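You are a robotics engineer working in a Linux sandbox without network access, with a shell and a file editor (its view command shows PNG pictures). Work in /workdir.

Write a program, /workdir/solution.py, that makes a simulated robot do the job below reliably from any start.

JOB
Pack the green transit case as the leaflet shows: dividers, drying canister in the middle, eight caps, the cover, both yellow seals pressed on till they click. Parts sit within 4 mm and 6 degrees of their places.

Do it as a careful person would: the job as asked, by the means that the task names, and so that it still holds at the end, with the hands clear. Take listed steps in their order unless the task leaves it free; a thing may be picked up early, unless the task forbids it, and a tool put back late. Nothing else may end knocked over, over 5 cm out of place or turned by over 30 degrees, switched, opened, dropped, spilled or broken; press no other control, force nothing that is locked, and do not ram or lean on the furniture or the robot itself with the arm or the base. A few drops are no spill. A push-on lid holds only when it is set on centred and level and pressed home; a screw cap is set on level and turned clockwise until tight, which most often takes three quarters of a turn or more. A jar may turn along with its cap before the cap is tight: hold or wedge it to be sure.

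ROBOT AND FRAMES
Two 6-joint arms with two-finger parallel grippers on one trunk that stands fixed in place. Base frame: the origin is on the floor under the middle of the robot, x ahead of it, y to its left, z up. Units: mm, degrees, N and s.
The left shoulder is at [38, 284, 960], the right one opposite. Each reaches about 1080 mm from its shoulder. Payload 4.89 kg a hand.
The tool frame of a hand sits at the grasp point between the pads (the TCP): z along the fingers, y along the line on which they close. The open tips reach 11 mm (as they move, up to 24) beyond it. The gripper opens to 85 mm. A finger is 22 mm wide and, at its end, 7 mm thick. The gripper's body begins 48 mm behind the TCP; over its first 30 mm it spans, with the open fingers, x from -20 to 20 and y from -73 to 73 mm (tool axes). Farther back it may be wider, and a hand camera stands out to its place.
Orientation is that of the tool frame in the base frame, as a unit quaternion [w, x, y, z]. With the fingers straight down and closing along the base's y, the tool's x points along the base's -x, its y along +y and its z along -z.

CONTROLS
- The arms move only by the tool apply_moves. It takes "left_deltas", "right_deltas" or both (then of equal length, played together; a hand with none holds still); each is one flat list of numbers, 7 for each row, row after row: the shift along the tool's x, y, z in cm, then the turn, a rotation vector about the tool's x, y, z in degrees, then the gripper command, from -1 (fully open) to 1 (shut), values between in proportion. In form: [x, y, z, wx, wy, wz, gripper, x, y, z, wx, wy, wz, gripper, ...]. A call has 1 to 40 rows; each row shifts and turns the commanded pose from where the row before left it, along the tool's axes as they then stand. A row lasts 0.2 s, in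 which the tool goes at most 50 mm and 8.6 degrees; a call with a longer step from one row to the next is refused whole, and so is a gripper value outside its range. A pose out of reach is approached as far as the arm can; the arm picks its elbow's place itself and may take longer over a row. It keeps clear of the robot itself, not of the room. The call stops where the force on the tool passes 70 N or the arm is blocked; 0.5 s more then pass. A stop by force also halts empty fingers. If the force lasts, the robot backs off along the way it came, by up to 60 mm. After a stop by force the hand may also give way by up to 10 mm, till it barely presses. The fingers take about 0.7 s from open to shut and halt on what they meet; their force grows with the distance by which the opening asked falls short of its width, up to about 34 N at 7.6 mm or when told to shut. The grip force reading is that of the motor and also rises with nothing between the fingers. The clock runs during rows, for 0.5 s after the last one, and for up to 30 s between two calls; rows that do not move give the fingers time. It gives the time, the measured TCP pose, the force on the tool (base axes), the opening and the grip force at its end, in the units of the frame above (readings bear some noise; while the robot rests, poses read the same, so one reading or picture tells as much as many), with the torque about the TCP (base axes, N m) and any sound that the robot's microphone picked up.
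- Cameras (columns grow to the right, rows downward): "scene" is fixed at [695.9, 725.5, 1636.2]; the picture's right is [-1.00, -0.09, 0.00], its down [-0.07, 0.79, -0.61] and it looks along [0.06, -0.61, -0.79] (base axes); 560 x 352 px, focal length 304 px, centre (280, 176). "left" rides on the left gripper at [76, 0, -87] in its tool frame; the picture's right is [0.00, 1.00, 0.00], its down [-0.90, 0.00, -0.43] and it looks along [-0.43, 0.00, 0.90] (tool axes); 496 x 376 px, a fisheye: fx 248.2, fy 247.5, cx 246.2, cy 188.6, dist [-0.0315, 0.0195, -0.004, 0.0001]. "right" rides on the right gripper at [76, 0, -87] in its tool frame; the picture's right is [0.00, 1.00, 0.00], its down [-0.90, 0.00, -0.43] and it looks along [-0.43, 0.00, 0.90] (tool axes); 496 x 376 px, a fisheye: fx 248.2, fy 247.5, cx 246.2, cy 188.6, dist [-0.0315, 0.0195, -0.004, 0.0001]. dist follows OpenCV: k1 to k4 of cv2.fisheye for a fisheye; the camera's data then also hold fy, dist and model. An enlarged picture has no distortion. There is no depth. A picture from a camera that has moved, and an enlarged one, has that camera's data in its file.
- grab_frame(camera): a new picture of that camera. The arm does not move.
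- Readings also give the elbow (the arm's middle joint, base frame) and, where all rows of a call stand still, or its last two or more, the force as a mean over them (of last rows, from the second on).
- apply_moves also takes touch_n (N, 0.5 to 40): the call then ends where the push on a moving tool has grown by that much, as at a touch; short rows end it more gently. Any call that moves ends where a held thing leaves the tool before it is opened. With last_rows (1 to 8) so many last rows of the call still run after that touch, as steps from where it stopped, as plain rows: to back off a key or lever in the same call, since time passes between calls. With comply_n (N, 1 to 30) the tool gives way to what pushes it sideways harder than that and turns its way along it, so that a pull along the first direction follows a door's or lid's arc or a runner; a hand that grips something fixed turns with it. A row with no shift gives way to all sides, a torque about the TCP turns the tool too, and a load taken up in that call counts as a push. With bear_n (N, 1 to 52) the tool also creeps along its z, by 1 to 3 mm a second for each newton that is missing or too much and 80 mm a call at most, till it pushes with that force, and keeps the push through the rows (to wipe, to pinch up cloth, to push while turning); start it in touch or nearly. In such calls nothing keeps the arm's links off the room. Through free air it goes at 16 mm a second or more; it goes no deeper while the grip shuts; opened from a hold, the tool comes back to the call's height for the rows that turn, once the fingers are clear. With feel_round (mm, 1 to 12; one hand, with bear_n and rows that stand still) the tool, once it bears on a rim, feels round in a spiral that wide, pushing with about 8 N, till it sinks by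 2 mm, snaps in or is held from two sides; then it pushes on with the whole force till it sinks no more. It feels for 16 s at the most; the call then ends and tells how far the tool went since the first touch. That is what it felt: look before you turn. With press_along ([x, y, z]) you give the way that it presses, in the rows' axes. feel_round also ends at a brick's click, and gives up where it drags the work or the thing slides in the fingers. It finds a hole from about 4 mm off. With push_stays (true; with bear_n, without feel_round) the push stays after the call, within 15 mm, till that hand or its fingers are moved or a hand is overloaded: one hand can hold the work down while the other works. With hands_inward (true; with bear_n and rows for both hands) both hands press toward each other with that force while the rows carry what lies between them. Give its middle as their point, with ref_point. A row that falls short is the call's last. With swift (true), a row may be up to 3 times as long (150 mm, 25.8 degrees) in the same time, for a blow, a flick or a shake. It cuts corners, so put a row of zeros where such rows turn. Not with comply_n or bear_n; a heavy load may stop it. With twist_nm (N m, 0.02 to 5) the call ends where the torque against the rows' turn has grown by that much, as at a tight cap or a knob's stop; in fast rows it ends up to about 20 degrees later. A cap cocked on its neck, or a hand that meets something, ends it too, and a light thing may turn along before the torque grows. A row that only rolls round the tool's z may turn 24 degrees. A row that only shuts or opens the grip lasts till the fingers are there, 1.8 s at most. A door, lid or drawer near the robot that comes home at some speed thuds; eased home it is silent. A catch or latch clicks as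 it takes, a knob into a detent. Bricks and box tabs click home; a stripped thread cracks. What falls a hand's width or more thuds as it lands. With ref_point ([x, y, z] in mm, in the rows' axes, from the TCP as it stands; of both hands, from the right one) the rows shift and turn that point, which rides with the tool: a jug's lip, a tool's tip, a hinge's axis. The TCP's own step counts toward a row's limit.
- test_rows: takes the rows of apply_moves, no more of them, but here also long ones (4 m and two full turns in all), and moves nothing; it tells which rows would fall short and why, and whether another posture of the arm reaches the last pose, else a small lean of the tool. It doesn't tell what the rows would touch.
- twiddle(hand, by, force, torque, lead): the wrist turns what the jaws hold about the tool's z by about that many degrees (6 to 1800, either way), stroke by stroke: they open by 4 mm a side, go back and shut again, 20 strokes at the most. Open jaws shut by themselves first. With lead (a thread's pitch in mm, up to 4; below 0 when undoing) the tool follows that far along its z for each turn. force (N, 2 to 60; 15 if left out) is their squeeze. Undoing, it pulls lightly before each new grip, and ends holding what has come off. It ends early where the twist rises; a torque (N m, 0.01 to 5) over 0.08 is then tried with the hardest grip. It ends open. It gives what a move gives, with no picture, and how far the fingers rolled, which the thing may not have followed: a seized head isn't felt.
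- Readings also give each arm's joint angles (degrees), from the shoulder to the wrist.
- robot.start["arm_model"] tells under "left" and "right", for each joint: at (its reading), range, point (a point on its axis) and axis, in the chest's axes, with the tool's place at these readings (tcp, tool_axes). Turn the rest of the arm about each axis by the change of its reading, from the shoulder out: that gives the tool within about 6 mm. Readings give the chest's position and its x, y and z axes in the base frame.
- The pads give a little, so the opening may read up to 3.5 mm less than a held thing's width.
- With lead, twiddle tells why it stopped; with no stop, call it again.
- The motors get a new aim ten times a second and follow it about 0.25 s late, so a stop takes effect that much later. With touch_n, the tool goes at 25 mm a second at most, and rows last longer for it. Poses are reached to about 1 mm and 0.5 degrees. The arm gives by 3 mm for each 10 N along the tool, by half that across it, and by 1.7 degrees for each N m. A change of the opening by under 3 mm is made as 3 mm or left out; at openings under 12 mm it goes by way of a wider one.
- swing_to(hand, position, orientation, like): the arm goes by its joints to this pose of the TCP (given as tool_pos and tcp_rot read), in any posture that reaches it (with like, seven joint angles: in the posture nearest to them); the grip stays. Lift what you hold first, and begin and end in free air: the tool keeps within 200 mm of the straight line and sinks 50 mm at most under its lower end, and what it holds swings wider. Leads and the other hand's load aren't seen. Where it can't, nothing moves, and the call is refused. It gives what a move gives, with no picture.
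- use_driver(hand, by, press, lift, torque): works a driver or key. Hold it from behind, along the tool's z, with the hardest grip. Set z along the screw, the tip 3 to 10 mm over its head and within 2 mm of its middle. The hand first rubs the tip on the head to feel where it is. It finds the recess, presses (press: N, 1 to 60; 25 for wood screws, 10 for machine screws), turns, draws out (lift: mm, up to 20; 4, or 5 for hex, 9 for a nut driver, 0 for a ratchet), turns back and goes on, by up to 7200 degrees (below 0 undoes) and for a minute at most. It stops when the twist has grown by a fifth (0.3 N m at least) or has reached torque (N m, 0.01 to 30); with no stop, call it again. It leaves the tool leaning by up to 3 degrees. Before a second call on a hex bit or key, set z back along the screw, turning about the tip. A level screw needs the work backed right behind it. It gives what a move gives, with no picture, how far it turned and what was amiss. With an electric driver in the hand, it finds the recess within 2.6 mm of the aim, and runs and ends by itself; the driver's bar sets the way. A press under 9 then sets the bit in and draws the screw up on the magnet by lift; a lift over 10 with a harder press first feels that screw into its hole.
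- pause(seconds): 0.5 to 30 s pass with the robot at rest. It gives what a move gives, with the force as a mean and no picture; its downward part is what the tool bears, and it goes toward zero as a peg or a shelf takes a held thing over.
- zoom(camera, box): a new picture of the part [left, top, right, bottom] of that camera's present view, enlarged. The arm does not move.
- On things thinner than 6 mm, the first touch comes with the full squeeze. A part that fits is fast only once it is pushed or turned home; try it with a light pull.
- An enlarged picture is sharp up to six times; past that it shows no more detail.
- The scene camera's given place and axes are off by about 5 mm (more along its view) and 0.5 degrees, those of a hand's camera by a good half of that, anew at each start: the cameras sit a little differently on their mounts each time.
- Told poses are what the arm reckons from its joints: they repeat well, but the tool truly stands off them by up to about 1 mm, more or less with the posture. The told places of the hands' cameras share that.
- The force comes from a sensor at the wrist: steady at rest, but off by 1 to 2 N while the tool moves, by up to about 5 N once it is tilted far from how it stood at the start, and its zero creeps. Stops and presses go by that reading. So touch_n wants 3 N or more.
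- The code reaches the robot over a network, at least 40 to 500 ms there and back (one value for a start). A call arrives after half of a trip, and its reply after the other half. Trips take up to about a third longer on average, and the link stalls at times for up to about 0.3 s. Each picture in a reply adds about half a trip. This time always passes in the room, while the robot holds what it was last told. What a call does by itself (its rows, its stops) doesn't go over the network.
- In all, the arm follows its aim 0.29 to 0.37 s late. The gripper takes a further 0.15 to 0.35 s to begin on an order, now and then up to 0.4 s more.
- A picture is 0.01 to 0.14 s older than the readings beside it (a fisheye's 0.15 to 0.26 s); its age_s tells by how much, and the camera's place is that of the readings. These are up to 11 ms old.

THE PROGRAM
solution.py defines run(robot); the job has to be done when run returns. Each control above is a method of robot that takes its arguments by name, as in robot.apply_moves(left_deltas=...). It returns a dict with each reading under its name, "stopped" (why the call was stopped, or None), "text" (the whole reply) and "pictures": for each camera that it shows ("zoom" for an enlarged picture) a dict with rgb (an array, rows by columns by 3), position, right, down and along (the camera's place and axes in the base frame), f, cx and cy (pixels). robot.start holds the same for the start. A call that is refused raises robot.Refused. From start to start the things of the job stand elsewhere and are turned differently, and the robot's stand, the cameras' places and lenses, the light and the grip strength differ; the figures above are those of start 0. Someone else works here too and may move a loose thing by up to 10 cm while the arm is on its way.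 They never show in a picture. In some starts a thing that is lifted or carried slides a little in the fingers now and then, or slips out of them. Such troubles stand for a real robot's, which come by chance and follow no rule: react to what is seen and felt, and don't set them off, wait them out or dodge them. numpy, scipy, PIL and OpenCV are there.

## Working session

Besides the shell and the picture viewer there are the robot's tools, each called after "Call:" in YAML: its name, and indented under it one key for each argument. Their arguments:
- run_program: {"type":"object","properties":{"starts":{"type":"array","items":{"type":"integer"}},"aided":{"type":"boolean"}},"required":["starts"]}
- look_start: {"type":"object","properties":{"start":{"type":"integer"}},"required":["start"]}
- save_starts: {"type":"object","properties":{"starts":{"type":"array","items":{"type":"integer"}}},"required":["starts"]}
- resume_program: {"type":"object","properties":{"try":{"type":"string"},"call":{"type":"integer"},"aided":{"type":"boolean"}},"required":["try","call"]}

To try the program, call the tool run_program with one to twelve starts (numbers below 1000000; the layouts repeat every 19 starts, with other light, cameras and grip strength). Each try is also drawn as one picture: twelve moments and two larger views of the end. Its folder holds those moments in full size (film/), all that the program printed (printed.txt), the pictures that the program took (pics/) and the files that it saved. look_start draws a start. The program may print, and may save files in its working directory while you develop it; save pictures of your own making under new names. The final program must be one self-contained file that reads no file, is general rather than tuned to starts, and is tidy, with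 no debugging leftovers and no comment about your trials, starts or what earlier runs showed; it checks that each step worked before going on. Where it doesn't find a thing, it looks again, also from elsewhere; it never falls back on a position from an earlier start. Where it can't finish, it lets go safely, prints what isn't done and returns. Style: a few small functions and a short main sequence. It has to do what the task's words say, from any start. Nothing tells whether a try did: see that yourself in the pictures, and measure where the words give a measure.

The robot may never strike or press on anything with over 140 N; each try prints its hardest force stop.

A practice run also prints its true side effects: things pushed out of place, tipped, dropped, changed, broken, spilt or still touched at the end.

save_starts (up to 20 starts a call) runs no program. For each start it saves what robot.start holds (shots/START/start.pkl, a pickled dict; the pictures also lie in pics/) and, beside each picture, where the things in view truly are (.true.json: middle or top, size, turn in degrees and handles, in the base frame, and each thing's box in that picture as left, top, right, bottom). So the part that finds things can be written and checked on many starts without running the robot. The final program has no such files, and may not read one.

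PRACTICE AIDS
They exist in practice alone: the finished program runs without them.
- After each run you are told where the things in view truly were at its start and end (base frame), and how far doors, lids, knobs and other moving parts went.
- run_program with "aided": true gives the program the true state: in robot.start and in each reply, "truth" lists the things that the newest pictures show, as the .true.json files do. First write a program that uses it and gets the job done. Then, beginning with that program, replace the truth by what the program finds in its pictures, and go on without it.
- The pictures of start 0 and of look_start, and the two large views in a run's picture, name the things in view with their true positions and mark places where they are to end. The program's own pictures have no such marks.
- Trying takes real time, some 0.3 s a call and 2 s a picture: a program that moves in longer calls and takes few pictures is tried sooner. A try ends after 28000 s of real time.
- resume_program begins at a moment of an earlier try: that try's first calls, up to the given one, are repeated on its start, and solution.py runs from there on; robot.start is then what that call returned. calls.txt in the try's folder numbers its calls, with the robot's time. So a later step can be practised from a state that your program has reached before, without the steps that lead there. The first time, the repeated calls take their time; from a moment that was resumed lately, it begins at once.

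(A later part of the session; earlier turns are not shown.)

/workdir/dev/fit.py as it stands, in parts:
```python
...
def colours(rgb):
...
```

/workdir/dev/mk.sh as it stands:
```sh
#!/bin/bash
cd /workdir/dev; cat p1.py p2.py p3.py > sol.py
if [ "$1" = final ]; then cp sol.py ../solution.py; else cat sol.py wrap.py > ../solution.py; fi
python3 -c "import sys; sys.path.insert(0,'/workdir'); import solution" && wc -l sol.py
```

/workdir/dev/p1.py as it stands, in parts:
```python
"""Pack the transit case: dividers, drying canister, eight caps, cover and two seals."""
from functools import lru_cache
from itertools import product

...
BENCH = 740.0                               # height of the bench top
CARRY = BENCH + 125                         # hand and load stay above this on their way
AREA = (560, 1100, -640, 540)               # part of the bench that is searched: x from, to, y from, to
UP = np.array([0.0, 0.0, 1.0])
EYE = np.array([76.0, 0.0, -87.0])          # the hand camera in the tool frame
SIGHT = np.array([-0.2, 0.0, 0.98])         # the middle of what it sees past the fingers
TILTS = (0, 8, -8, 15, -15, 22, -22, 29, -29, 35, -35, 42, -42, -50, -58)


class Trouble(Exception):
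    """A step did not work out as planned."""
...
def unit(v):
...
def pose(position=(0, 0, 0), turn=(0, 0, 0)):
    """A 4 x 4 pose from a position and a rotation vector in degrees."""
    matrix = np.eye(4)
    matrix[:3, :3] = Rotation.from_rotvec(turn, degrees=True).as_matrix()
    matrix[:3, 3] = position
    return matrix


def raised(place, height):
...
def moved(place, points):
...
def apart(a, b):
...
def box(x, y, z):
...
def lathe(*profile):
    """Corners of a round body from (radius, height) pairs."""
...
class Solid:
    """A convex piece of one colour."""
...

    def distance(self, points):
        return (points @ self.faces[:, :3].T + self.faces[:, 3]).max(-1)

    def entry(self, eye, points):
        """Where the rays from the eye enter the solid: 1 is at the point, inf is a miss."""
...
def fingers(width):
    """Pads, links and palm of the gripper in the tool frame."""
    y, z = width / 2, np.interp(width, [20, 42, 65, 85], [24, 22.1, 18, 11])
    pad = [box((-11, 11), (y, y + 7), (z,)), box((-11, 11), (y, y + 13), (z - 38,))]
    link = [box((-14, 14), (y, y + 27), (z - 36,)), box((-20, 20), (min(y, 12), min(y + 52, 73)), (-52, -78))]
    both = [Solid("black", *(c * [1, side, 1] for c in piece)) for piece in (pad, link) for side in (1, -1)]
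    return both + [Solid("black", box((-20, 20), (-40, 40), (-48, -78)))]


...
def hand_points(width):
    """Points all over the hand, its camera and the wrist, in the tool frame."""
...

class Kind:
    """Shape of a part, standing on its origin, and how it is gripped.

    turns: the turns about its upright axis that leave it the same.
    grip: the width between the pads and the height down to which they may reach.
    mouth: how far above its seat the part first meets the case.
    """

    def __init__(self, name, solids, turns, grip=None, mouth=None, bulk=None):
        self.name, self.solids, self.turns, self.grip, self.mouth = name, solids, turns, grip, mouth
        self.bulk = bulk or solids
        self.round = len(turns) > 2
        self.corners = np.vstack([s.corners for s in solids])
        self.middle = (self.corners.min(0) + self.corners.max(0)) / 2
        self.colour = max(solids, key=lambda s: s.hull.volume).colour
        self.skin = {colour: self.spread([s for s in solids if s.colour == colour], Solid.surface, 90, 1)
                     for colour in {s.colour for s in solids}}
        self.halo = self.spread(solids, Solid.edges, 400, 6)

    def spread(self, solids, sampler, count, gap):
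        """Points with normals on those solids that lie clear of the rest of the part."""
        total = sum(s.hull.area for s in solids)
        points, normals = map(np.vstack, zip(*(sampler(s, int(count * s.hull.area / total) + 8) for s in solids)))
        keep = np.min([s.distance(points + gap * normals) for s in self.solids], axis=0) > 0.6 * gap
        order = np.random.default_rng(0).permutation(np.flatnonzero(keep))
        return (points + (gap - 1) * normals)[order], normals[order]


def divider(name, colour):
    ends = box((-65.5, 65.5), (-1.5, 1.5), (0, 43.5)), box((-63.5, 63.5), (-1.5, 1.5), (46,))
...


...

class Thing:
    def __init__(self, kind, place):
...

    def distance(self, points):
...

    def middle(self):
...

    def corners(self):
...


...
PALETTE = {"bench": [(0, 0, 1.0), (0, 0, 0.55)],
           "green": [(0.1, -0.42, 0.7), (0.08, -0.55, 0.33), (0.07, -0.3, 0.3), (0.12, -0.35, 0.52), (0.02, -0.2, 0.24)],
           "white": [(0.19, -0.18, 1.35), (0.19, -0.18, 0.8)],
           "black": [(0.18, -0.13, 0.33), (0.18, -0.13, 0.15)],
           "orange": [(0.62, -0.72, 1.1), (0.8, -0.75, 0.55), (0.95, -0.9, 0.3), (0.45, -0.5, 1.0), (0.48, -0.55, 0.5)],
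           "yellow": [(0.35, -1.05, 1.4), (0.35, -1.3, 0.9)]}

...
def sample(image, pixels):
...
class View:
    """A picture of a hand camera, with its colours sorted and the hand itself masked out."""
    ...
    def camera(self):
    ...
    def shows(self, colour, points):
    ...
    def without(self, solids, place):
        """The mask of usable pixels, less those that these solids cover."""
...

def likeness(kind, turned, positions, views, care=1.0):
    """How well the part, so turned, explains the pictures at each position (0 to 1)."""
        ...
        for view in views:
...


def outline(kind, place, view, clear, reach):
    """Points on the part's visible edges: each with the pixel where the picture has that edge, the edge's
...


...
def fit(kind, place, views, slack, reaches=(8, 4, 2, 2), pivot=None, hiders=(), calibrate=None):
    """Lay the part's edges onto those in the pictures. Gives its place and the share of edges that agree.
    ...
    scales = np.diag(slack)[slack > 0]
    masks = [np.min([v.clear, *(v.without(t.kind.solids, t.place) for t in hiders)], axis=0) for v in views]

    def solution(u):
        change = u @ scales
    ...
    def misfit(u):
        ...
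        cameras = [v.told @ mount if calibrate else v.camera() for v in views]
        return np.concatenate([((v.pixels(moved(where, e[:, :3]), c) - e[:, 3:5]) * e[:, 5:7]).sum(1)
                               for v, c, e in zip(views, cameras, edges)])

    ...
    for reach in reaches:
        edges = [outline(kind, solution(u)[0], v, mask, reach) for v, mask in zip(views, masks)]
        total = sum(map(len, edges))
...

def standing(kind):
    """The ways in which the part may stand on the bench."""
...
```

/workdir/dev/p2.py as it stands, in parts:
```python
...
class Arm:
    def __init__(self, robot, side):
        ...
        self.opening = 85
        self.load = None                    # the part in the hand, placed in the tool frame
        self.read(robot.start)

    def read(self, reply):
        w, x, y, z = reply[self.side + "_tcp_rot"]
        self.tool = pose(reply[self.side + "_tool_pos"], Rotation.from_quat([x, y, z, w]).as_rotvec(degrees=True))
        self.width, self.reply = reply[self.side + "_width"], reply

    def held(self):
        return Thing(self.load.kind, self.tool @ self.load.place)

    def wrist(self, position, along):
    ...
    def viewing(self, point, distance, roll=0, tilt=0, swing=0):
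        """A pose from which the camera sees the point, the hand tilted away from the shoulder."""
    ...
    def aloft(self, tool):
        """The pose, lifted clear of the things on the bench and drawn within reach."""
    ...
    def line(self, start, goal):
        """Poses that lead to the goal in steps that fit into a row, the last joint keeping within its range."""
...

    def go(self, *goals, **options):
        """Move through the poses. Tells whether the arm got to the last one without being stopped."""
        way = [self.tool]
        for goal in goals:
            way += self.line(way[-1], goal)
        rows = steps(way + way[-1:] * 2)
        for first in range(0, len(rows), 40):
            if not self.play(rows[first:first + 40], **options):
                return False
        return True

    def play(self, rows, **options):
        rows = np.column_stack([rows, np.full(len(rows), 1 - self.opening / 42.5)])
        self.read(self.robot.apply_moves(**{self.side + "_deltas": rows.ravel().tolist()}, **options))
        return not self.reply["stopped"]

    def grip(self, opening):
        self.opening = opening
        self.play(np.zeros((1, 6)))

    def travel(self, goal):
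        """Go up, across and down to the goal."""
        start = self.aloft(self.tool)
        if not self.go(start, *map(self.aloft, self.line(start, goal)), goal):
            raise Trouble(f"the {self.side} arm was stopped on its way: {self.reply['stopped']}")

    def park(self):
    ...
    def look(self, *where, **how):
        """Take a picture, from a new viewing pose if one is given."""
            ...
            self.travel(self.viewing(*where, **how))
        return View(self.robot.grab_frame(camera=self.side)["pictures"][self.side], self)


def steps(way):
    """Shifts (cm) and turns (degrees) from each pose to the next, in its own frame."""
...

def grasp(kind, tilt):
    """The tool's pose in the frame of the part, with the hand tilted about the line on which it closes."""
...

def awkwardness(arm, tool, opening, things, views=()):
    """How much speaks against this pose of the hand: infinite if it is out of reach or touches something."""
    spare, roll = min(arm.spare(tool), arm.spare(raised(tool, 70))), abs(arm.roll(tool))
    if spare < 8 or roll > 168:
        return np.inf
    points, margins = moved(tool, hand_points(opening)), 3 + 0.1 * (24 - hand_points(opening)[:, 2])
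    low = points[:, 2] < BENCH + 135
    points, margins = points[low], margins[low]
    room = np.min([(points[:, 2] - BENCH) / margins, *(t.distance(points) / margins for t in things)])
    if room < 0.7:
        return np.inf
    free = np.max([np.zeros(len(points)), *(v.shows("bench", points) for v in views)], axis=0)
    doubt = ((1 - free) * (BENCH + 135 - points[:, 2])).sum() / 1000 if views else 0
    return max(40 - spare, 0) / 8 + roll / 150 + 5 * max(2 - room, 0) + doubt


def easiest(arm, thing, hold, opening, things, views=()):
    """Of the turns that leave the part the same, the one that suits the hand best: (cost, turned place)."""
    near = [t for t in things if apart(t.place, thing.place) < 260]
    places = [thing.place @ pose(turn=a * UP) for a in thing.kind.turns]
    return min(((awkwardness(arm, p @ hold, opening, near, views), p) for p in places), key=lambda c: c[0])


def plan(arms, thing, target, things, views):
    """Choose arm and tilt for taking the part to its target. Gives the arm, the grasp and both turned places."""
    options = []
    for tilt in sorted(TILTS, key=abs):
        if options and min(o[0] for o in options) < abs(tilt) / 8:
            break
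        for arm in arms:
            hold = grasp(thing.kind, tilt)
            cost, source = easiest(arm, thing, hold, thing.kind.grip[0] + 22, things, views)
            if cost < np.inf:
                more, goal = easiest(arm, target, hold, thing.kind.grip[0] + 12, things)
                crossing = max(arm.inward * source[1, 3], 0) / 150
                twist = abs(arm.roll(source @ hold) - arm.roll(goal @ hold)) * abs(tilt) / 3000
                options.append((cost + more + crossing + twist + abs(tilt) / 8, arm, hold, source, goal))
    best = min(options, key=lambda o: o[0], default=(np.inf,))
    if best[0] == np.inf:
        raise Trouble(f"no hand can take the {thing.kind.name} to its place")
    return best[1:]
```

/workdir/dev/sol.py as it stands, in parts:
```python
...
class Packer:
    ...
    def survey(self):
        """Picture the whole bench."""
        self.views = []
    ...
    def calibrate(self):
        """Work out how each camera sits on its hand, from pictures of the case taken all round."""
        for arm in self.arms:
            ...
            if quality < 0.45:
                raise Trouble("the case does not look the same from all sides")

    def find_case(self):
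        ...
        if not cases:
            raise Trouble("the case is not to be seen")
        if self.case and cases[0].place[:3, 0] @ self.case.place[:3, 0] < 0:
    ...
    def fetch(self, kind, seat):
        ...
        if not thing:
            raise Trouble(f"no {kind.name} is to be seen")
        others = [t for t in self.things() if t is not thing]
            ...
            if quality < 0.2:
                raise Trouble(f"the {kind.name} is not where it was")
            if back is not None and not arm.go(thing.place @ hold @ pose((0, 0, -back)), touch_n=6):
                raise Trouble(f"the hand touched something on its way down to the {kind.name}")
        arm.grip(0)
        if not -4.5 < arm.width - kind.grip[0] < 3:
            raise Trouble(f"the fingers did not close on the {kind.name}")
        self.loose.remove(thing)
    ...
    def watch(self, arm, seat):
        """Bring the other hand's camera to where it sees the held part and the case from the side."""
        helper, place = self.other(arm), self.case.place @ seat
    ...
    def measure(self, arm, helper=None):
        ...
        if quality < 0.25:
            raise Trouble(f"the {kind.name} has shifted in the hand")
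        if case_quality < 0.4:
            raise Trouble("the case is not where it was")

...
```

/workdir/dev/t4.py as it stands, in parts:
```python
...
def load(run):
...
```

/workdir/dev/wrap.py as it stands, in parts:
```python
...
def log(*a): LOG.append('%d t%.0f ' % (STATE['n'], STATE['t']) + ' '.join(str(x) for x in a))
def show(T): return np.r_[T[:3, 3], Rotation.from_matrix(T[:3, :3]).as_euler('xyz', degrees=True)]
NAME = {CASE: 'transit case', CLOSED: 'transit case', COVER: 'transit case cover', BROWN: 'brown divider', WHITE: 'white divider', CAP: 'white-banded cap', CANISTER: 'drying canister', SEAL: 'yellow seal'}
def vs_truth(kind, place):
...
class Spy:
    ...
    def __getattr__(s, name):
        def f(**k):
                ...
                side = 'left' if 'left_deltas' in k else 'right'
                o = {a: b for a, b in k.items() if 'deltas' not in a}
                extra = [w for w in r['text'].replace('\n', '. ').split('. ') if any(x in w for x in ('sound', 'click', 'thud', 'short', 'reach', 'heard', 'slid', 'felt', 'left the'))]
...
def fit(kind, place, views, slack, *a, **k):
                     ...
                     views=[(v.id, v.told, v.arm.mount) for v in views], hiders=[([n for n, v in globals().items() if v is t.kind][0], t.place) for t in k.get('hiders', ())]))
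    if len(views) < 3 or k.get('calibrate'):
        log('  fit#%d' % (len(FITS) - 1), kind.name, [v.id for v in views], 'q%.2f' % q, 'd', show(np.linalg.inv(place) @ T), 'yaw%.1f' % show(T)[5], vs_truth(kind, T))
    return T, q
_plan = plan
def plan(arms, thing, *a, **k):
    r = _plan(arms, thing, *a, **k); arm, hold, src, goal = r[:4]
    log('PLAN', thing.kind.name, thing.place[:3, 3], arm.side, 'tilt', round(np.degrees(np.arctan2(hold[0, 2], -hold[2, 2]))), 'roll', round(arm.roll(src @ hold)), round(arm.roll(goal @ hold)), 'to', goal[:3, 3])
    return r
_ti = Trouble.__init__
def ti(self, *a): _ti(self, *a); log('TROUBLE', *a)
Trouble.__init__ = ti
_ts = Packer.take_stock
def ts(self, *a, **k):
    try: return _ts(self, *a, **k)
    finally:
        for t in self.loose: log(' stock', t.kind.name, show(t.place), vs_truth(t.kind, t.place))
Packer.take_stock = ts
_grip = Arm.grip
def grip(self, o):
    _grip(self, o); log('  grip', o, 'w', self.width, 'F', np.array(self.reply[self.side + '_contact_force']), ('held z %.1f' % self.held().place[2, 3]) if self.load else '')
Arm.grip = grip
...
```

View /workdir/dev/a.png

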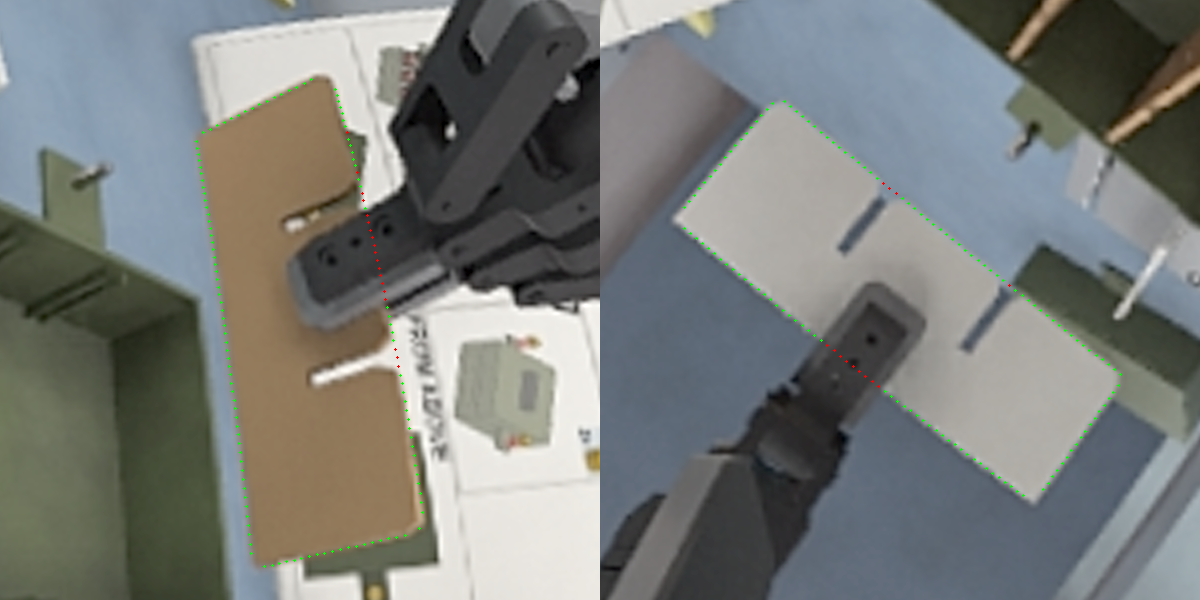

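```bash
cd /workdir/dev; mkdir -p old; cp p1.py p2.py p3.py wrap.py old/
python3 - <<'E'
s=open('p1.py').read()
def rep(a,b,n=1):
    global s
    assert s.count(a)>=1,a
    s=s.replace(a,b) if n==0 else s.replace(a,b,n)
rep('''from functools import lru_cache
''','''from collections import namedtuple
from contextlib import suppress
from functools import lru_cache
''')
rep('''TILTS = (0, 8, -8, 15, -15, 22, -22, 29, -29, 35, -35, 42, -42, -50, -58)
''','''TIP = 24.0                                  # how far the nearly shut fingers reach beyond the tool frame
''')
rep('''    """A 4 x 4 pose from a position and a rotation vector in degrees."""
    matrix = np.eye(4)
    matrix[:3, :3] = Rotation.from_rotvec(turn, degrees=True).as_matrix()
    matrix[:3, 3] = position
    return matrix
''','''    """A 4 x 4 pose (or a list of them) from a position and a rotation vector in degrees."""
    matrix = np.zeros((*np.broadcast(position, turn).shape[:-1], 4, 4)) + np.eye(4)
    matrix[..., :3, :3] = Rotation.from_rotvec(turn, degrees=True).as_matrix()
    matrix[..., :3, 3] = position
    return matrix
''')
rep("[24, 22.1, 18, 11]","[TIP, 22.1, 18, 11]")
i=s.index('class Kind:'); j=s.index('    def spread(')
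s=s[:i]+'''Hold = namedtuple("Hold", "tool width cost")     # the tool's pose in the frame of the part


class Kind:
    """Shape of a part, standing on its origin, and how it is gripped.

    turns: the turns about its upright axis that leave it the same.
    mouth: how far above its seat the part first meets the case.
    holes: points on it, with their normals, that tell its top from its bottom.
    """

    def __init__(self, name, solids, turns, holds=(), mouth=None, bulk=None, holes=()):
        self.name, self.solids, self.turns, self.holds, self.mouth = name, solids, turns, holds, mouth
        self.bulk, self.holes = bulk or solids, holes
        self.round = len(turns) > 2
        self.corners = np.vstack([s.corners for s in solids])
        self.middle = (self.corners.min(0) + self.corners.max(0)) / 2
        self.colour = max(solids, key=lambda s: s.hull.volume).colour
        self.skin = {colour: self.spread([s for s in solids if s.colour == colour], Solid.surface, 90, 1)
                     for colour in dict.fromkeys(s.colour for s in solids)}
        self.halo = self.spread(solids, Solid.edges, 400, 6)

'''+s[j:]
i=s.index('def divider('); j=s.index('class Thing:')
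s=s[:i]+'''def pinch(width, point, tilt, cost, beyond=0):
    """A hold with the fingertips at (or beyond) the point, the hand tilted about the line on which it closes."""
    return Hold(pose(point, (0, 180 - tilt, 0)) @ pose((beyond - TIP) * UP), width, cost)


def from_above(width, depth, most=42):
    """Holds in which the fingertips reach down to that height."""
    tilts = np.array([0, 8, -8, 15, -15, 22, -22, 29, -29, 35, -35, 42, -42, -50, -58])
    return [pinch(width, (11 * np.cos(a) * t / 60, 0, depth + 11 * abs(np.sin(a))), t, abs(t) / 8)
            for t, a in zip(tilts, np.radians(tilts)) if t <= most]


def divider(name, colour, slotted, plain):
    """A divider whose slotted and plain edges are at these heights."""
    inward = np.sign(plain - slotted)
    shape = box((-65.5, 65.5), (-1.5, 1.5), (plain, slotted + 2.5 * inward)), box((-63.5, 63.5), (-1.5, 1.5), (slotted,))
    holes = [(p, p * [0, 1, 0]) for p in box((-22.5, 22.5), (-0.1, 0.1), slotted + inward * np.array([6, 11, 16]))]
    return Kind(name, [Solid(colour, *shape)], HALF_TURNS, from_above(3, 24), 48, holes=holes)


HALF_TURNS, ANY_TURN = (0, 180), range(0, 360, 15)
WAIST = [pinch(36, 28 * UP, tilt, 8, 9) for tilt in (90, -90, 65, -65, 115, -115)]
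LUGS = [Solid("green", box((69 * s, 104.5 * s), (-13.9, 13.9), (48.2, 52))) for s in (1, -1)]
WALLS = [Solid("green", moved(pose(turn=a * UP), box((66.5, 70.5), (-70.5, 70.5), (0, 54)))) for a in (0, 90, 180, 270)]
PINS = [Solid("white", lathe((3, 52), (3, 71)) + [93 * s, 0, 0]) for s in (1, -1)]
CASE = Kind("case", [Solid("green", box((-69.9, 69.9), (-69.9, 69.9), (0, 52.1))), *LUGS], HALF_TURNS,
            bulk=WALLS + LUGS + PINS)
COVER = Kind("cover", [Solid("green", box((-70.1, 70.1), (-70.1, 70.1), (0, 36.1))),
                       Solid("black", box((-34.6, 34.6), (-7.8, 7.8), (36.1, 58.8))),
                       *(Solid("green", box((69 * s, 104.7 * s), (-14.1, 14.1), (0, 2.6))) for s in (1, -1))],
             HALF_TURNS, from_above(16, 40, 22), 17)
CLOSED = Kind("closed case", [Solid("green", box((-70, 70), (-70, 70), (0, 90.1))),
                              Solid("black", box((-34.6, 34.6), (-7.8, 7.8), (90.1, 112.8))),
                              *(Solid("green", box((69 * s, 104.6 * s), (-14, 14), (48.2, 56.6))) for s in (1, -1))],
              HALF_TURNS)
BROWN, WHITE = divider("brown divider", "orange", 46, 0), divider("white divider", "white", 0, 46)
CANISTER = Kind("canister", [Solid("white", lathe((18, 0), (18, 15))), Solid("orange", lathe((18, 15), (18, 37))),
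                             Solid("white", lathe((18, 37), (18, 52))), Solid("orange", lathe((18, 52), (18, 57.5))),
                             Solid("orange", lathe((8.6, 57.5), (8.6, 74), (7.6, 75.5)))],
                ANY_TURN, from_above(17.5, 60) + WAIST, 48)
CAP = Kind("cap", [Solid("green", lathe((17.3, 0), (18, 0.7), (18, 35))), Solid("white", lathe((18.3, 35), (18.3, 42.5))),
                   Solid("green", lathe((18, 42.5), (18, 48), (17.1, 53.5), (13.9, 59), (10, 61.8))),
                   Solid("white", lathe((7.1, 61.8), (7.1, 76.5), (6.2, 77.5)))],
           ANY_TURN, from_above(14.5, 63.5) + WAIST, 48)
SEAL = Kind("seal", [Solid("yellow", lathe((8.1, 0), (8.1, 16), (6, 18)))], ANY_TURN,
            from_above(16.5, 4) + [pinch(16.5, 9 * UP, tilt, 8, -1) for tilt in (45, -45, 135, -135)]
            + [pinch(16.5, 9 * UP, tilt, 9, 5) for tilt in (90, -90)], 13, holes=[(0 * UP, -UP)])
SLOTS = [(kind, pose((0, y, 4))) for kind, y in ((BROWN, -67.5), (BROWN, -22.5), (WHITE, 22.5), (WHITE, 67.5))]
RACK = Kind("rack", [Solid("white", box((-50, 50), (-84.5, 84.5), (0, 12)))], HALF_TURNS)
FULL_RACK = Kind("rack", RACK.solids + [Solid(kind.colour, moved(slot, kind.corners)) for kind, slot in SLOTS], (0,))

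# The leaflet's steps: which part goes where, in the frame of the case (x runs along its lugs).
LEAFLET = ([(BROWN, pose((0, y, 6))) for y in (22.5, -22.5)]
           + [(WHITE, pose((x, 0, 6), 90 * UP)) for x in (22.5, -22.5)]
           + [(CANISTER, pose((0, 0, 6)))]
           + [(CAP, pose((x, y, 6))) for x, y in product((45, 0, -45), repeat=2) if x or y]
           + [(COVER, pose((0, 0, 54)))]
           + [(SEAL, pose((x, 0, 58))) for x in (93, -93)])


'''+s[j:]
rep('''    def distance(self, points):
        local = moved(np.linalg.inv(self.place), points)
        return np.min([s.distance(local) for s in self.kind.bulk], axis=0)
''','''    def distance(self, points, filled=False):
        local = moved(np.linalg.inv(self.place), points)
        return np.min([s.distance(local) for s in (self.kind.solids if filled else self.kind.bulk)], axis=0)
''')
rep('''"yellow": [(0.35, -1.05, 1.4), (0.35, -1.3, 0.9)]}''','''"yellow": [(0.35, -1.05, 1.4), (0.35, -1.3, 0.9), (0.33, -1.25, 0.45), (0.3, -0.8, 0.6)]}''')
i=s.index('def likeness('); j=s.index('def outline(')
s=s[:i]+'''def share(views, colours, points):
    """In what share of the pictures each point shows one of the colours."""
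    seen = sum(sample(v.clear, v.pixels(points)) for v in views)
    return sum(v.shows(c, points) for v in views for c in colours) / np.maximum(seen, 1)


def likeness(kind, places, views, care=1.0):
    """How well the part explains the pictures at each of the places (0 to 1)."""
    if len(places) > 4000:
        return np.concatenate([likeness(kind, half, views, care) for half in np.array_split(places, 2)])
    groups = [(*pair, colour, False) for colour, pair in kind.skin.items()] + [(*kind.halo, kind.colour, True)]
    turns, shifts = places[:, :3, :3].swapaxes(1, 2), places[:, None, :3, 3]
    score = np.ones(len(places))
    for points, normals, colour, outside in groups:
        some = slice(0, int(len(points) * care) + 8)
        points, normals = points[some] @ turns + shifts, normals[some] @ turns
        hits, seen = 0, 4.0 * care
        for view in views:
            facing = (normals @ unit(view.camera()[:3, 3] - shifts[:, 0] - kind.middle @ turns)[..., None])[..., 0]
            pixels = view.pixels(points)
            weight = sample(view.clear, pixels) * (abs(facing) < 0.15 if outside else np.maximum(facing, 0))
            match = sample(view.colours[colour], pixels)
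            hits, seen = hits + (weight * (1 - match if outside else match)).sum(1), seen + weight.sum(1)
        score *= hits / seen
    return score ** (1 / len(groups))


'''+s[j:]
rep('''    masks = [np.min([v.clear, *(v.without(t.kind.solids, t.place) for t in hiders)], axis=0) for v in views]
''','''    masks = [np.min([v.clear, *(v.without(t.kind.solids, t.place) for t in hiders)], axis=0) for v in views]
    zooms = [150 / np.clip(Thing(kind, place).distance(v.camera()[:3, 3]), 50, 150) for v in views]
''')
rep('''* e[:, 5:7]).sum(1)
                               for v, c, e in zip(views, cameras, edges)])''','''* e[:, 5:7]).sum(1) / zoom
                               for v, c, e, zoom in zip(views, cameras, edges, zooms)])''')
rep('''edges = [outline(kind, solution(u)[0], v, mask, reach) for v, mask in zip(views, masks)]''',
    '''edges = [outline(kind, solution(u)[0], v, mask, round(reach * zoom)) for v, mask, zoom in zip(views, masks, zooms)]''')
i=s.index('def standing(')
s=s[:i]+'''def best_apart(kind, places, scores, most):
    """The best of the places, leaving out those that lie close to a better one."""
    best = []
    for place in places[np.argsort(-scores)[:(scores > 0.3).sum()]]:
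        if len(best) < most and all(np.linalg.norm(moved(place, kind.middle) - moved(p, kind.middle)) > 20 for p in best):
            best.append(place)
    return best


def standing(kind, views, known, most):
    """The likeliest places at which the part stands on the bench or in the tray, away from the known things."""
    step = 4 if kind.round else 8
    grid = box(range(*AREA[:2], step), range(*AREA[2:], step), (BENCH,))
    grid = grid[share(views, kind.skin if kind.round else list(PALETTE)[1:], grid + kind.middle) > 0.5]
    for thing in known:
        grid = grid[thing.distance(grid + 10 * UP, filled=True) > 4]
    rests = [pose(z * UP) for z in (0, 6)] if kind.round else [pose(turn=a * UP) for a in range(0, 180, 6)]
    places = np.vstack([pose(grid) @ rest for rest in rests[:1 if kind is SEAL else None]])
    places = places[np.argsort(-likeness(kind, places, views, 0.15))[:1500]]
    return best_apart(kind, places, likeness(kind, places, views), most)


def best_fits(kind, places, views, count=1):
    """Fit the standing part at each of the places and keep those that agree with the pictures, the best first."""
    fits = [fit(kind, place, views, [5, 5, 0, 0, 0, 4], (8, 5, 3, 2)) for place in places]
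    found = []
    for place, quality in sorted(fits, key=lambda f: -f[1]):
        if quality > 0.3 and all(apart(place, t.place) > kind.corners[:, 1].max() * 1.8 for t in found):
            found.append(Thing(kind, place))
    return found[:count]


def find(kind, views, known, count=1):
    return best_fits(kind, standing(kind, views, known, 2 * count + 2), views, count)


def climb(kind, places, views, spreads):
    """Shift and turn each place at random, by less and less, keeping what explains the pictures better."""
    random, pivot = np.random.default_rng(0), pose(kind.middle)
    for spread in spreads:
        shifts, turns = random.normal(size=(2, 30, 3)) * np.linspace(0, spread, 30)[:, None]
        trials = places[:, None] @ pivot @ pose(shifts, 2 * turns) @ np.linalg.inv(pivot)
        trials[..., 2, 3] += np.maximum(BENCH - trials[..., 2, 3] - (trials[..., 2, :3] @ kind.corners.T).min(-1), 0)
        scores = likeness(kind, trials.reshape(-1, 4, 4), views, 0.4).reshape(len(places), -1)
        places = trials[np.arange(len(places)), scores.argmax(1)]
    return places, scores.max(1)


def fallen(kind, views, earlier, known, most):
    """The likeliest places of a part that may lie in any way, where its colour has turned up since the earlier pictures."""
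    spots = box(range(*AREA[:2], 6), range(*AREA[2:], 6), BENCH + np.arange(3, 100, 12))
    spots = spots[share(views, [kind.colour], spots) > 0.6]
    spots = spots[share(earlier, [kind.colour], spots) < 0.4]
    for thing in known:
        spots = spots[thing.distance(spots) > 4]
    if not len(spots):
        return []
    random, count = np.random.default_rng(0), 40000
    rolls = np.where(random.random(count) < 0.5, random.choice([0, 90, 180], count), random.uniform(0, 180, count))
    angles = np.column_stack([rolls, random.normal(0, 8, count), random.uniform(0, 360, count)])
    places = (pose(random.choice(spots, count), Rotation.from_euler("xyz", angles, degrees=True).as_rotvec(degrees=True))
              @ pose(-random.choice(kind.skin[kind.colour][0], count)))
    places = places[np.argsort(-likeness(kind, places, views, 0.15))[:100]]
    return best_apart(kind, *climb(kind, places, views, (12, 12, 8, 8, 5, 5, 3)), most)


def right_way_up(kind, place, views):
    """Of the place and its upside-down twin, the one in which the part's holes lie where the pictures have them."""
    def openness(place):
        holes = [(moved(place, point), place[:3, :3] @ unit(normal)) for point, normal in kind.holes]
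        return sum(max(unit(v.camera()[:3, 3] - point) @ normal, 0) * sample(v.clear, v.pixels(point))
                   * (0.8 - v.shows(kind.colour, point)) for point, normal in holes for v in views)

    return max(place, place @ pose(2 * kind.middle, (180, 0, 0)), key=openness)
'''
open('p1.py','w').write(s)

s=open('p2.py').read()
rep('''        self.load = None                    # the part in the hand, placed in the tool frame
''','''        self.load = None                    # the part in the hand, placed in the tool frame
        self.hold = self.origin = None      # how it is held and where it was taken from
        self.clicks = 0
''')
rep('''        self.width, self.reply = reply[self.side + "_width"], reply
''','''        self.width, self.reply = reply[self.side + "_width"], reply
        if self.load and self.width < self.hold.width / 2:
            kind, self.load = self.load.kind, None
            raise Trouble(f"the {kind.name} has slipped out of the hand")
''')
i=s.index('    def go('); j=s.index('    def grip(')
s=s[:i]+'''    def go(self, *goals, **options):
        """Move through the poses. Tells whether the arm got to the last one."""
        way = [self.tool]
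        for goal in goals:
            way += self.line(way[-1], goal)
        way += way[-1:] * 2
        for first in range(0, len(way) - 1, 40):
            stretch = way[first:first + 41]
            if not self.play(steps(stretch), **options) or apart(self.tool, stretch[-1]) > 15:
                return False
        return True

    def play(self, rows, **options):
        rows = np.column_stack([rows, np.full(len(rows), 1 - self.opening / 42.5)])
        try:
            self.read(self.robot.apply_moves(**{self.side + "_deltas": rows.ravel().tolist()}, **options))
        except self.robot.Refused as refusal:
            raise Trouble(f"a move was refused: {refusal}") from refusal
        self.clicks += "snap" in self.reply["text"]
        return not self.reply["stopped"]

'''+s[j:]
rep('''            raise Trouble(f"the {self.side} arm was stopped on its way: {self.reply['stopped']}")
''','''            raise Trouble(f"the {self.side} arm was stopped on its way")

    def lower(self, goal, mouth=0):
        """Go down to the goal or to a touch, slowly at the mouth and at the end. Gives the height that is left."""
        heights = np.arange(mouth + 10, -2, -1.2)
        slow = (abs(heights - mouth) < 6) | (heights < 4) | (np.arange(len(heights)) % 3 == 0)
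        self.go(*(raised(goal, h) for h in heights[slow]), touch_n=5)
        return self.tool[2, 3] - goal[2, 3]

    def push(self, goal, force, **options):
        """Bear straight down with that force. Gives the height that is left above the goal."""
        self.play(np.zeros((15, 6)), bear_n=force, press_along=(-self.tool[2, :3]).tolist(), **options)
        return self.tool[2, 3] - goal[2, 3]

    def release(self):
        self.load = None
        self.grip(self.hold.width + 12)
        self.go(self.aloft(self.tool))

    def set_down(self, place):
        """Set the part in the hand down at that place on the bench."""
        goal = place @ np.linalg.inv(self.load.place)
        self.travel(self.aloft(goal))
        self.lower(raised(goal, -3), 10)
        self.release()
''')
rep('''        return View(self.robot.grab_frame(camera=self.side)["pictures"][self.side], self)
''','''        reply = self.robot.grab_frame(camera=self.side)
        self.read(reply)
        return View(reply["pictures"][self.side], self)

    def look_round(self, point):
        """Close pictures of the point from four sides."""
        views = [self.look(point, 240, roll, 22) for roll in (-100, -10, 80, 165)]
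        self.park()
        return views
''')
i=s.index('def grasp(')
s=s[:i]+'''def awkwardness(arm, tool, opening, things, views=()):
    """How much speaks against this pose of the hand: infinite if it is out of reach or touches something."""
    if tool[2, 2] > -0.45:
        return np.inf
    spare, roll = min(arm.spare(tool), arm.spare(raised(tool, 70))), abs(arm.roll(tool))
    if spare < 8 or roll > 168:
        return np.inf
    points, margins = moved(tool, hand_points(opening)), 3 + 0.1 * (TIP - hand_points(opening)[:, 2])
    low = points[:, 2] < BENCH + 135
    points, margins = points[low], margins[low]
    room = np.min([(points[:, 2] - BENCH + 1.5) / margins, *(t.distance(points) / margins for t in things)], initial=2)
    if room < 0.7:
        return np.inf
    free = np.max([np.zeros(len(points)), *(v.shows("bench", points) for v in views)], axis=0)
    doubt = ((1 - free) * (BENCH + 135 - points[:, 2])).sum() / 1000 if views else 0
    return max(40 - spare, 0) / 8 + roll / 150 + 5 * (2 - room) + doubt


def easiest(arm, thing, hold, gap, things, views=()):
    """Of the turns that leave the part the same, the one that suits the hand best: (cost, turned place)."""
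    near = [t for t in things if apart(t.place, thing.place) < 260]
    places = [thing.place @ pose(turn=a * UP) for a in thing.kind.turns]
    return min(((awkwardness(arm, p @ hold.tool, hold.width + gap, near, views), p) for p in places), key=lambda c: c[0])


Plan = namedtuple("Plan", "cost arm hold source goal")


def plan(arms, thing, target, things, views):
    """The best way for one hand to take the part to the target, if there is one."""
    best = Plan(np.inf, None, None, None, None)
    for hold, arm in product(thing.kind.holds, arms):
        cost, source = easiest(arm, thing, hold, 22, things, views) if hold.cost < best.cost else (np.inf, None)
        if cost + hold.cost < best.cost:
            more, goal = easiest(arm, target, hold, 12, things)
            crossing = max(arm.inward * source[1, 3], 0) / 150
            twist = abs(arm.roll(source @ hold.tool) - arm.roll(goal @ hold.tool)) * hold.cost / 375
            best = min(best, Plan(cost + more + crossing + twist + hold.cost, arm, hold, source, goal), key=lambda p: p.cost)
    return best if best.arm else None
'''
open('p2.py','w').write(s)
E
cat > p3.py <<'E'


# ---------------------------------------------------------------- the job

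class Packer:
    def __init__(self, robot):
        self.arms = [Arm(robot, "right"), Arm(robot, "left")]
        self.case = self.rack = None
        self.loose, self.packed = [], []    # the things on the bench; the steps of the leaflet that are done
        self.views, self.first_views = [], []
        self.lost = None                    # where the part that was last reached for had been

    def contents(self):
        return [Thing(kind, self.case.place @ seat) for kind, seat in self.packed if self.case.kind is CASE or kind is SEAL]

    def things(self):
        return [self.case, self.rack, *self.contents(), *self.loose]

    def other(self, arm):
        return self.arms[arm is self.arms[0]]

    def holder(self):
        return next((arm for arm in self.arms if arm.load), None)

    def missing(self, kind):
        at_hand = [t.kind for t in self.loose] + [arm.load.kind for arm in self.arms if arm.load]
        return [k for k, _ in LEAFLET[len(self.packed):]].count(kind) - at_hand.count(kind)

    # ------------------------------------------------------------ finding the things

    def survey(self, shift):
        """Picture the whole bench."""
        self.views = []
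        for arm in self.arms:
            arm.park()
        for arm in self.arms:
            for y in (50, 260, 470):
                view = arm.look(np.array([790 + shift, -arm.inward * y, BENCH]), 460)
                if arm.load:
                    view.clear = view.without(arm.load.kind.solids, arm.held().place)
                self.views.append(view)
            arm.park()

    def find_case(self):
        covered = self.case and (self.case.kind is CLOSED or self.holder() and self.holder().load.kind is COVER)
        kind, last = (self.case.kind, [self.case.place]) if self.case else (CASE, [])
        cases = best_fits(kind, last + standing(kind, self.views, [] if covered else find(COVER, self.views, []), 4), self.views)
        if not cases:
            raise Trouble("the case is not to be seen")
        if last and cases[0].place[:3, 0] @ last[0][:3, 0] < 0:
            cases[0].place = cases[0].place @ pose(turn=180 * UP)
        self.case = cases[0]

    def calibrate(self):
        """Work out how each camera sits on its hand, from pictures of the case taken all round."""
        for arm in self.arms:
            views = arm.look_round(self.case.middle()) + [v for v in self.views if v.arm is arm]
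            for _ in range(2):
                self.case.place, quality = fit(CASE, self.case.place, views, [3, 3, 0, 0, 0, 3], calibrate=arm)
            if quality < 0.45:
                self.case = None
                raise Trouble("the case does not look the same from all sides")

    def find_parts(self):
        """Find the parts as they were set out."""
        places = standing(RACK, self.views, [self.case], 3)
        racks = best_fits(FULL_RACK, [p @ pose(turn=a * UP) for p in places for a in HALF_TURNS], self.views)
        if not racks:
            raise Trouble("the rack with the dividers is not to be seen")
        self.rack, self.first_views = Thing(RACK, racks[0].place), self.views
        self.loose = [Thing(kind, self.rack.place @ slot) for kind, slot in SLOTS]
        for kind in (COVER, CANISTER, CAP, SEAL):
            self.loose += find(kind, self.views, self.things(), self.missing(kind))

    def search(self, kind):
        """Find a part that has been moved or has fallen, looking closely at the likeliest places."""
        known = self.things()
        places = np.reshape(standing(kind, self.views, known[:1] + known[2:], 2)
                            + fallen(kind, self.views, self.first_views, known, 3), (-1, 4, 4))
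        places = best_apart(kind, places, likeness(kind, places, self.views), 3)
        for place in places + ([self.lost.place] if self.lost and self.lost.kind is kind else []):
            views = self.arms[int(place[1, 3] > 0)].look_round(moved(place, kind.middle))
            trials, scores = climb(kind, np.repeat([place], 1, 0), views, (10, 10, 7, 7, 5, 5, 3, 3, 2))
            place, quality = fit(kind, trials[scores.argmax()], views, [4, 4, 4, 6, 6, 6], (8, 5, 3, 2, 2))
            thing = Thing(kind, right_way_up(kind, place, views))
            if quality > 0.4 and all(t.distance(thing.middle()) > 0 for t in known):
                return self.loose.append(thing)

    def take_stock(self, attempt):
        self.survey(40 * np.sin(2 * attempt))
        self.find_case()
        if not self.rack:
            self.calibrate()
            self.find_parts()
        for kind in dict.fromkeys(kind for kind, _ in LEAFLET):
            for _ in range(self.missing(kind)):
                self.search(kind)

    # ------------------------------------------------------------ picking up

    def stopovers(self, kind):
        """Ways to set the part down on a free spot near both arms: standing, or lying with its top toward them."""
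        ring = lathe((5, 0), (25, 0), (50, 0), (70, 0))
        spots = sorted(box(range(620, 800, 20), range(-300, 301, 20), (BENCH,)), key=lambda p: np.hypot(p[0] - 660, p[1]))
        for spot in spots:
            if (np.max([v.shows("bench", spot + ring) for v in self.views], axis=0).min() > 0.5
                    and all(t.distance(spot + ring + 10 * UP, filled=True).min() > 10 for t in self.things())):
                return [pose(spot), pose(spot + kind.corners[:, 0].max() * UP, (0, -90, 0)) @ pose(-kind.middle)]
        return []

    def grasp(self, arm, thing, hold):
        """Go down to the part, correcting its place from the hand's camera, and shut the fingers on it."""
        kind, arm.opening = thing.kind, hold.width + 22
        tool = thing.place @ hold.tool
        arm.travel(tool @ pose(UP * (CARRY + TIP - tool[2, 3]) / tool[2, 2]))
        for back in (28, 0, None):
            thing.place, quality = fit(kind, thing.place, [arm.look()], [3, 3, 0, 0, 0, 2], pivot=pose(thing.middle()))
            if quality < 0.2:
                raise Trouble(f"the {kind.name} is not where it was")
            if back is not None:
                arm.go(thing.place @ hold.tool @ pose(-back * UP), touch_n=6)
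                if apart(arm.tool, thing.place @ hold.tool) > back + 4:
                    raise Trouble(f"the hand touched something on its way down to the {kind.name}")
        arm.grip(0)
        if not -min(4.5, hold.width / 2) < arm.width - hold.width < 3:
            arm.grip(hold.width + 22)
            raise Trouble(f"the fingers did not close on the {kind.name}")
        arm.load, arm.hold, arm.origin = Thing(kind, np.linalg.inv(arm.tool) @ thing.place), hold, thing.place

    def fetch(self, kind, seat):
        """Pick up a part of this kind so that it can go into the seat, by way of a stopover if need be."""
        for _ in range(4):
            choice = [t for t in self.loose if t.kind is kind]
            if not choice:
                raise Trouble(f"no {kind.name} is to be seen")
            thing = self.lost = min(choice, key=lambda t: apart(t.place, self.case.place))
            targets = [self.case.place @ seat] + (self.stopovers(kind) if kind.round else [])
            self.loose.remove(thing)
            for target in targets:
                if way := plan(self.arms, thing, Thing(kind, target), self.things(), self.views):
                    break
            else:
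                raise Trouble(f"no hand can take the {kind.name} to its place")
            self.other(way.arm).park()
            self.grasp(way.arm, Thing(kind, way.source), way.hold)
            if target is targets[0]:
                return
            way.arm.set_down(way.goal)
            self.loose.append(Thing(kind, way.goal))
        raise Trouble(f"the {kind.name} cannot be brought into a fitting grip")

    # ------------------------------------------------------------ putting in

    def watch(self, arm, place):
        """Bring the other hand's camera to where it sees the held part and the case from the side."""
        helper, kind = self.other(arm), arm.load.kind
        point, hand = place[:3, 3] + kind.mouth * UP, moved(arm.tool, hand_points(0))
        open_side = place[:3, 0 if kind is SEAL else 1]

        def merit(tool):
            room = np.linalg.norm(moved(tool, hand_points(85))[::4, None] - hand[::4], axis=2).min()
            return min(room, 90) + 70 * min(abs(unit(moved(tool, EYE) - point) @ open_side), 0.6)

        helper.opening = 85
        with suppress(Trouble):
            helper.travel(max((helper.viewing(point, 310, roll, 55, swing)
                               for swing in (0, -20, 20, -40, 40) for roll in (-110, 110)), key=merit))

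    def measure(self, arm):
        """Update the places of the case and of the part in the hand, from both hands' cameras."""
        own, side, kind = arm.look(), self.other(arm).look(), arm.load.kind

        def fit_case(views, slack=(2, 2, 0, 0, 0, 1.5)):
            return fit(self.case.kind, self.case.place, views, slack, hiders=[arm.held(), *self.contents()])

        def fit_load(views, slack=(3, 0.4, 3, 0.5, 4, 0.5)):
            return fit(kind, arm.held().place, views, slack, pivot=arm.tool @ pose(14 * UP))

        anchor = fit_load if kind is COVER else fit_case
        side.clear = side.without(fingers(arm.width), arm.tool)
        side.told = anchor([own])[0] @ np.linalg.inv(anchor([side], (2, 2, 2, 0.3, 0.5, 0.5))[0]) @ side.told
        place, quality = fit_load([own, side])
        arm.load.place = np.linalg.inv(arm.tool) @ place
        place, case_quality = fit_case([own, side])
        if case_quality < 0.35:
            raise Trouble("the case is not where it was")
        self.case.place = place
        if quality < 0.2:
            raise Trouble(f"the {kind.name} has shifted in the hand")

    def press(self, arm, thing):
        """Press the part home with the shut fingertips, a seal till it clicks. Tells whether it is home."""
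        tip = np.array([np.clip(-80 * arm.tool[2, 0], -11, 11), 0, TIP])
        goal = pose(moved(thing.place, 2 * thing.kind.middle) - moved(arm.tool, tip)) @ arm.tool
        arm.grip(0)
        gap = arm.lower(goal, thing.kind.mouth)
        for force in (28, 36, 44) if thing.kind is SEAL else (12,):
            if not arm.clicks and gap > -3:
                gap = arm.push(goal, force)
        arm.go(arm.aloft(arm.tool))
        return arm.clicks or abs(gap) < 3

    def put(self, arm, kind, seat):
        """Put the part in the hand into its seat."""
        _, place = easiest(arm, Thing(kind, self.case.place @ seat), arm.hold, 12, self.things())
        turned, arm.clicks = np.linalg.inv(self.case.place) @ place, 0

        def goal():
            return self.case.place @ turned @ np.linalg.inv(arm.load.place)

        arm.travel(arm.aloft(goal()))
        self.watch(arm, place)
        self.measure(arm)
        for _ in range(3):
            arm.go(raised(goal(), kind.mouth + 10))
            self.measure(arm)
            gap = arm.lower(goal(), kind.mouth)
            if gap > kind.mouth - 4:
                gap = arm.push(goal(), 12, feel_round=4)
            if gap < kind.mouth - 4:
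                break
        else:
            raise Trouble(f"the {kind.name} does not go into its place")
        arm.release()
        self.lost = Thing(kind, self.case.place @ seat)
        if (kind is SEAL or gap > 3) and not self.press(arm, self.lost):
            raise Trouble(f"the {kind.name} is not home")

    def pack(self, kind, seat):
        """Do one step of the leaflet, taking stock anew after any trouble."""
        for attempt in range(6):
            try:
                if attempt or not self.rack:
                    self.take_stock(attempt)
                if not self.holder():
                    self.fetch(kind, seat)
                self.put(self.holder(), kind, seat)
            except Trouble as trouble:
                print(f"Trying again: {trouble}.")
            else:
                self.packed.append((kind, seat))
                self.case.kind = CLOSED if kind in (COVER, SEAL) else CASE
                return True

    def leave(self):
        """Put back what is still in a hand and take the hands away."""
        for arm in self.arms:
            with suppress(Trouble):
                if arm.load:
                    self.other(arm).park()
                    arm.set_down(arm.origin)
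            with suppress(Trouble):
                arm.park()


def run(robot):
    packer = Packer(robot)
    for kind, seat in LEAFLET:
        if not packer.pack(kind, seat):
            break
    packer.leave()
    left = [kind.name for kind, _ in LEAFLET[len(packer.packed):]]
    print("Not packed: " + ", ".join(left) if left else "The case is packed and sealed.")
E
python3 - <<'E'
s=open('/workdir/dev/wrap.py').read()
i=s.index('_plan = plan'); j=s.index('_ti = Trouble')
s=s[:i]+'''_plan = plan
def plan(arms, thing, target, *a, **k):
    r = _plan(arms, thing, target, *a, **k)
    if r: log('PLAN', thing.kind.name, show(thing.place), r.arm.side, 'tilt', round(np.degrees(np.arctan2(r.hold.tool[0, 2], -r.hold.tool[2, 2]))), 'w', r.hold.width, 'roll', round(r.arm.roll(r.source @ r.hold.tool)), round(r.arm.roll(r.goal @ r.hold.tool)), 'to', r.goal[:3, 3], 'cost %.1f' % r.cost)
    else: log('NOPLAN', thing.kind.name, show(thing.place), show(target.place))
    return r
for _n in ('lower', 'push'):
    def _w(self, *a, _f=getattr(Arm, _n), _n=_n, **k):
        g = _f(self, *a, **k); log('  ' + _n.upper(), 'gap %.1f' % g); return g
    setattr(Arm, _n, _w)
_search = Packer.search
def search(self, kind):
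    log('SEARCH', kind.name, 'truth', [(t['centre'], t['yaw'], t['tilt']) for t in STATE['truth'] if t['name'] == NAME[kind]])
    n = len(self.loose); _search(self, kind)
    log('SEARCH', 'found ' + str(show(self.loose[-1].place)) + vs_truth(kind, self.loose[-1].place) if len(self.loose) > n else 'failed')
Packer.search = search
'''+s[j:]
s=s.replace("if len(views) < 3 or k.get('calibrate'):","if len(views) < 5 or k.get('calibrate'):")
s=s.replace("o = {a: b for a, b in k.items() if 'deltas' not in a}","o = {a: b for a, b in k.items() if 'deltas' not in a and a != 'press_along'}")
s=s.replace("_grip(self, o); log('  grip', o, 'w', self.width, 'F', np.array(self.reply[self.side + '_contact_force']), ('held z %.1f' % self.held().place[2, 3]) if self.load else '')","_grip(self, o); log('  grip', o, 'w', self.width, 'F', np.array(self.reply[self.side + '_contact_force']))")
open('/workdir/dev/wrap.py','w').write(s)
E
./mk.sh
```

```text
931 sol.py
```

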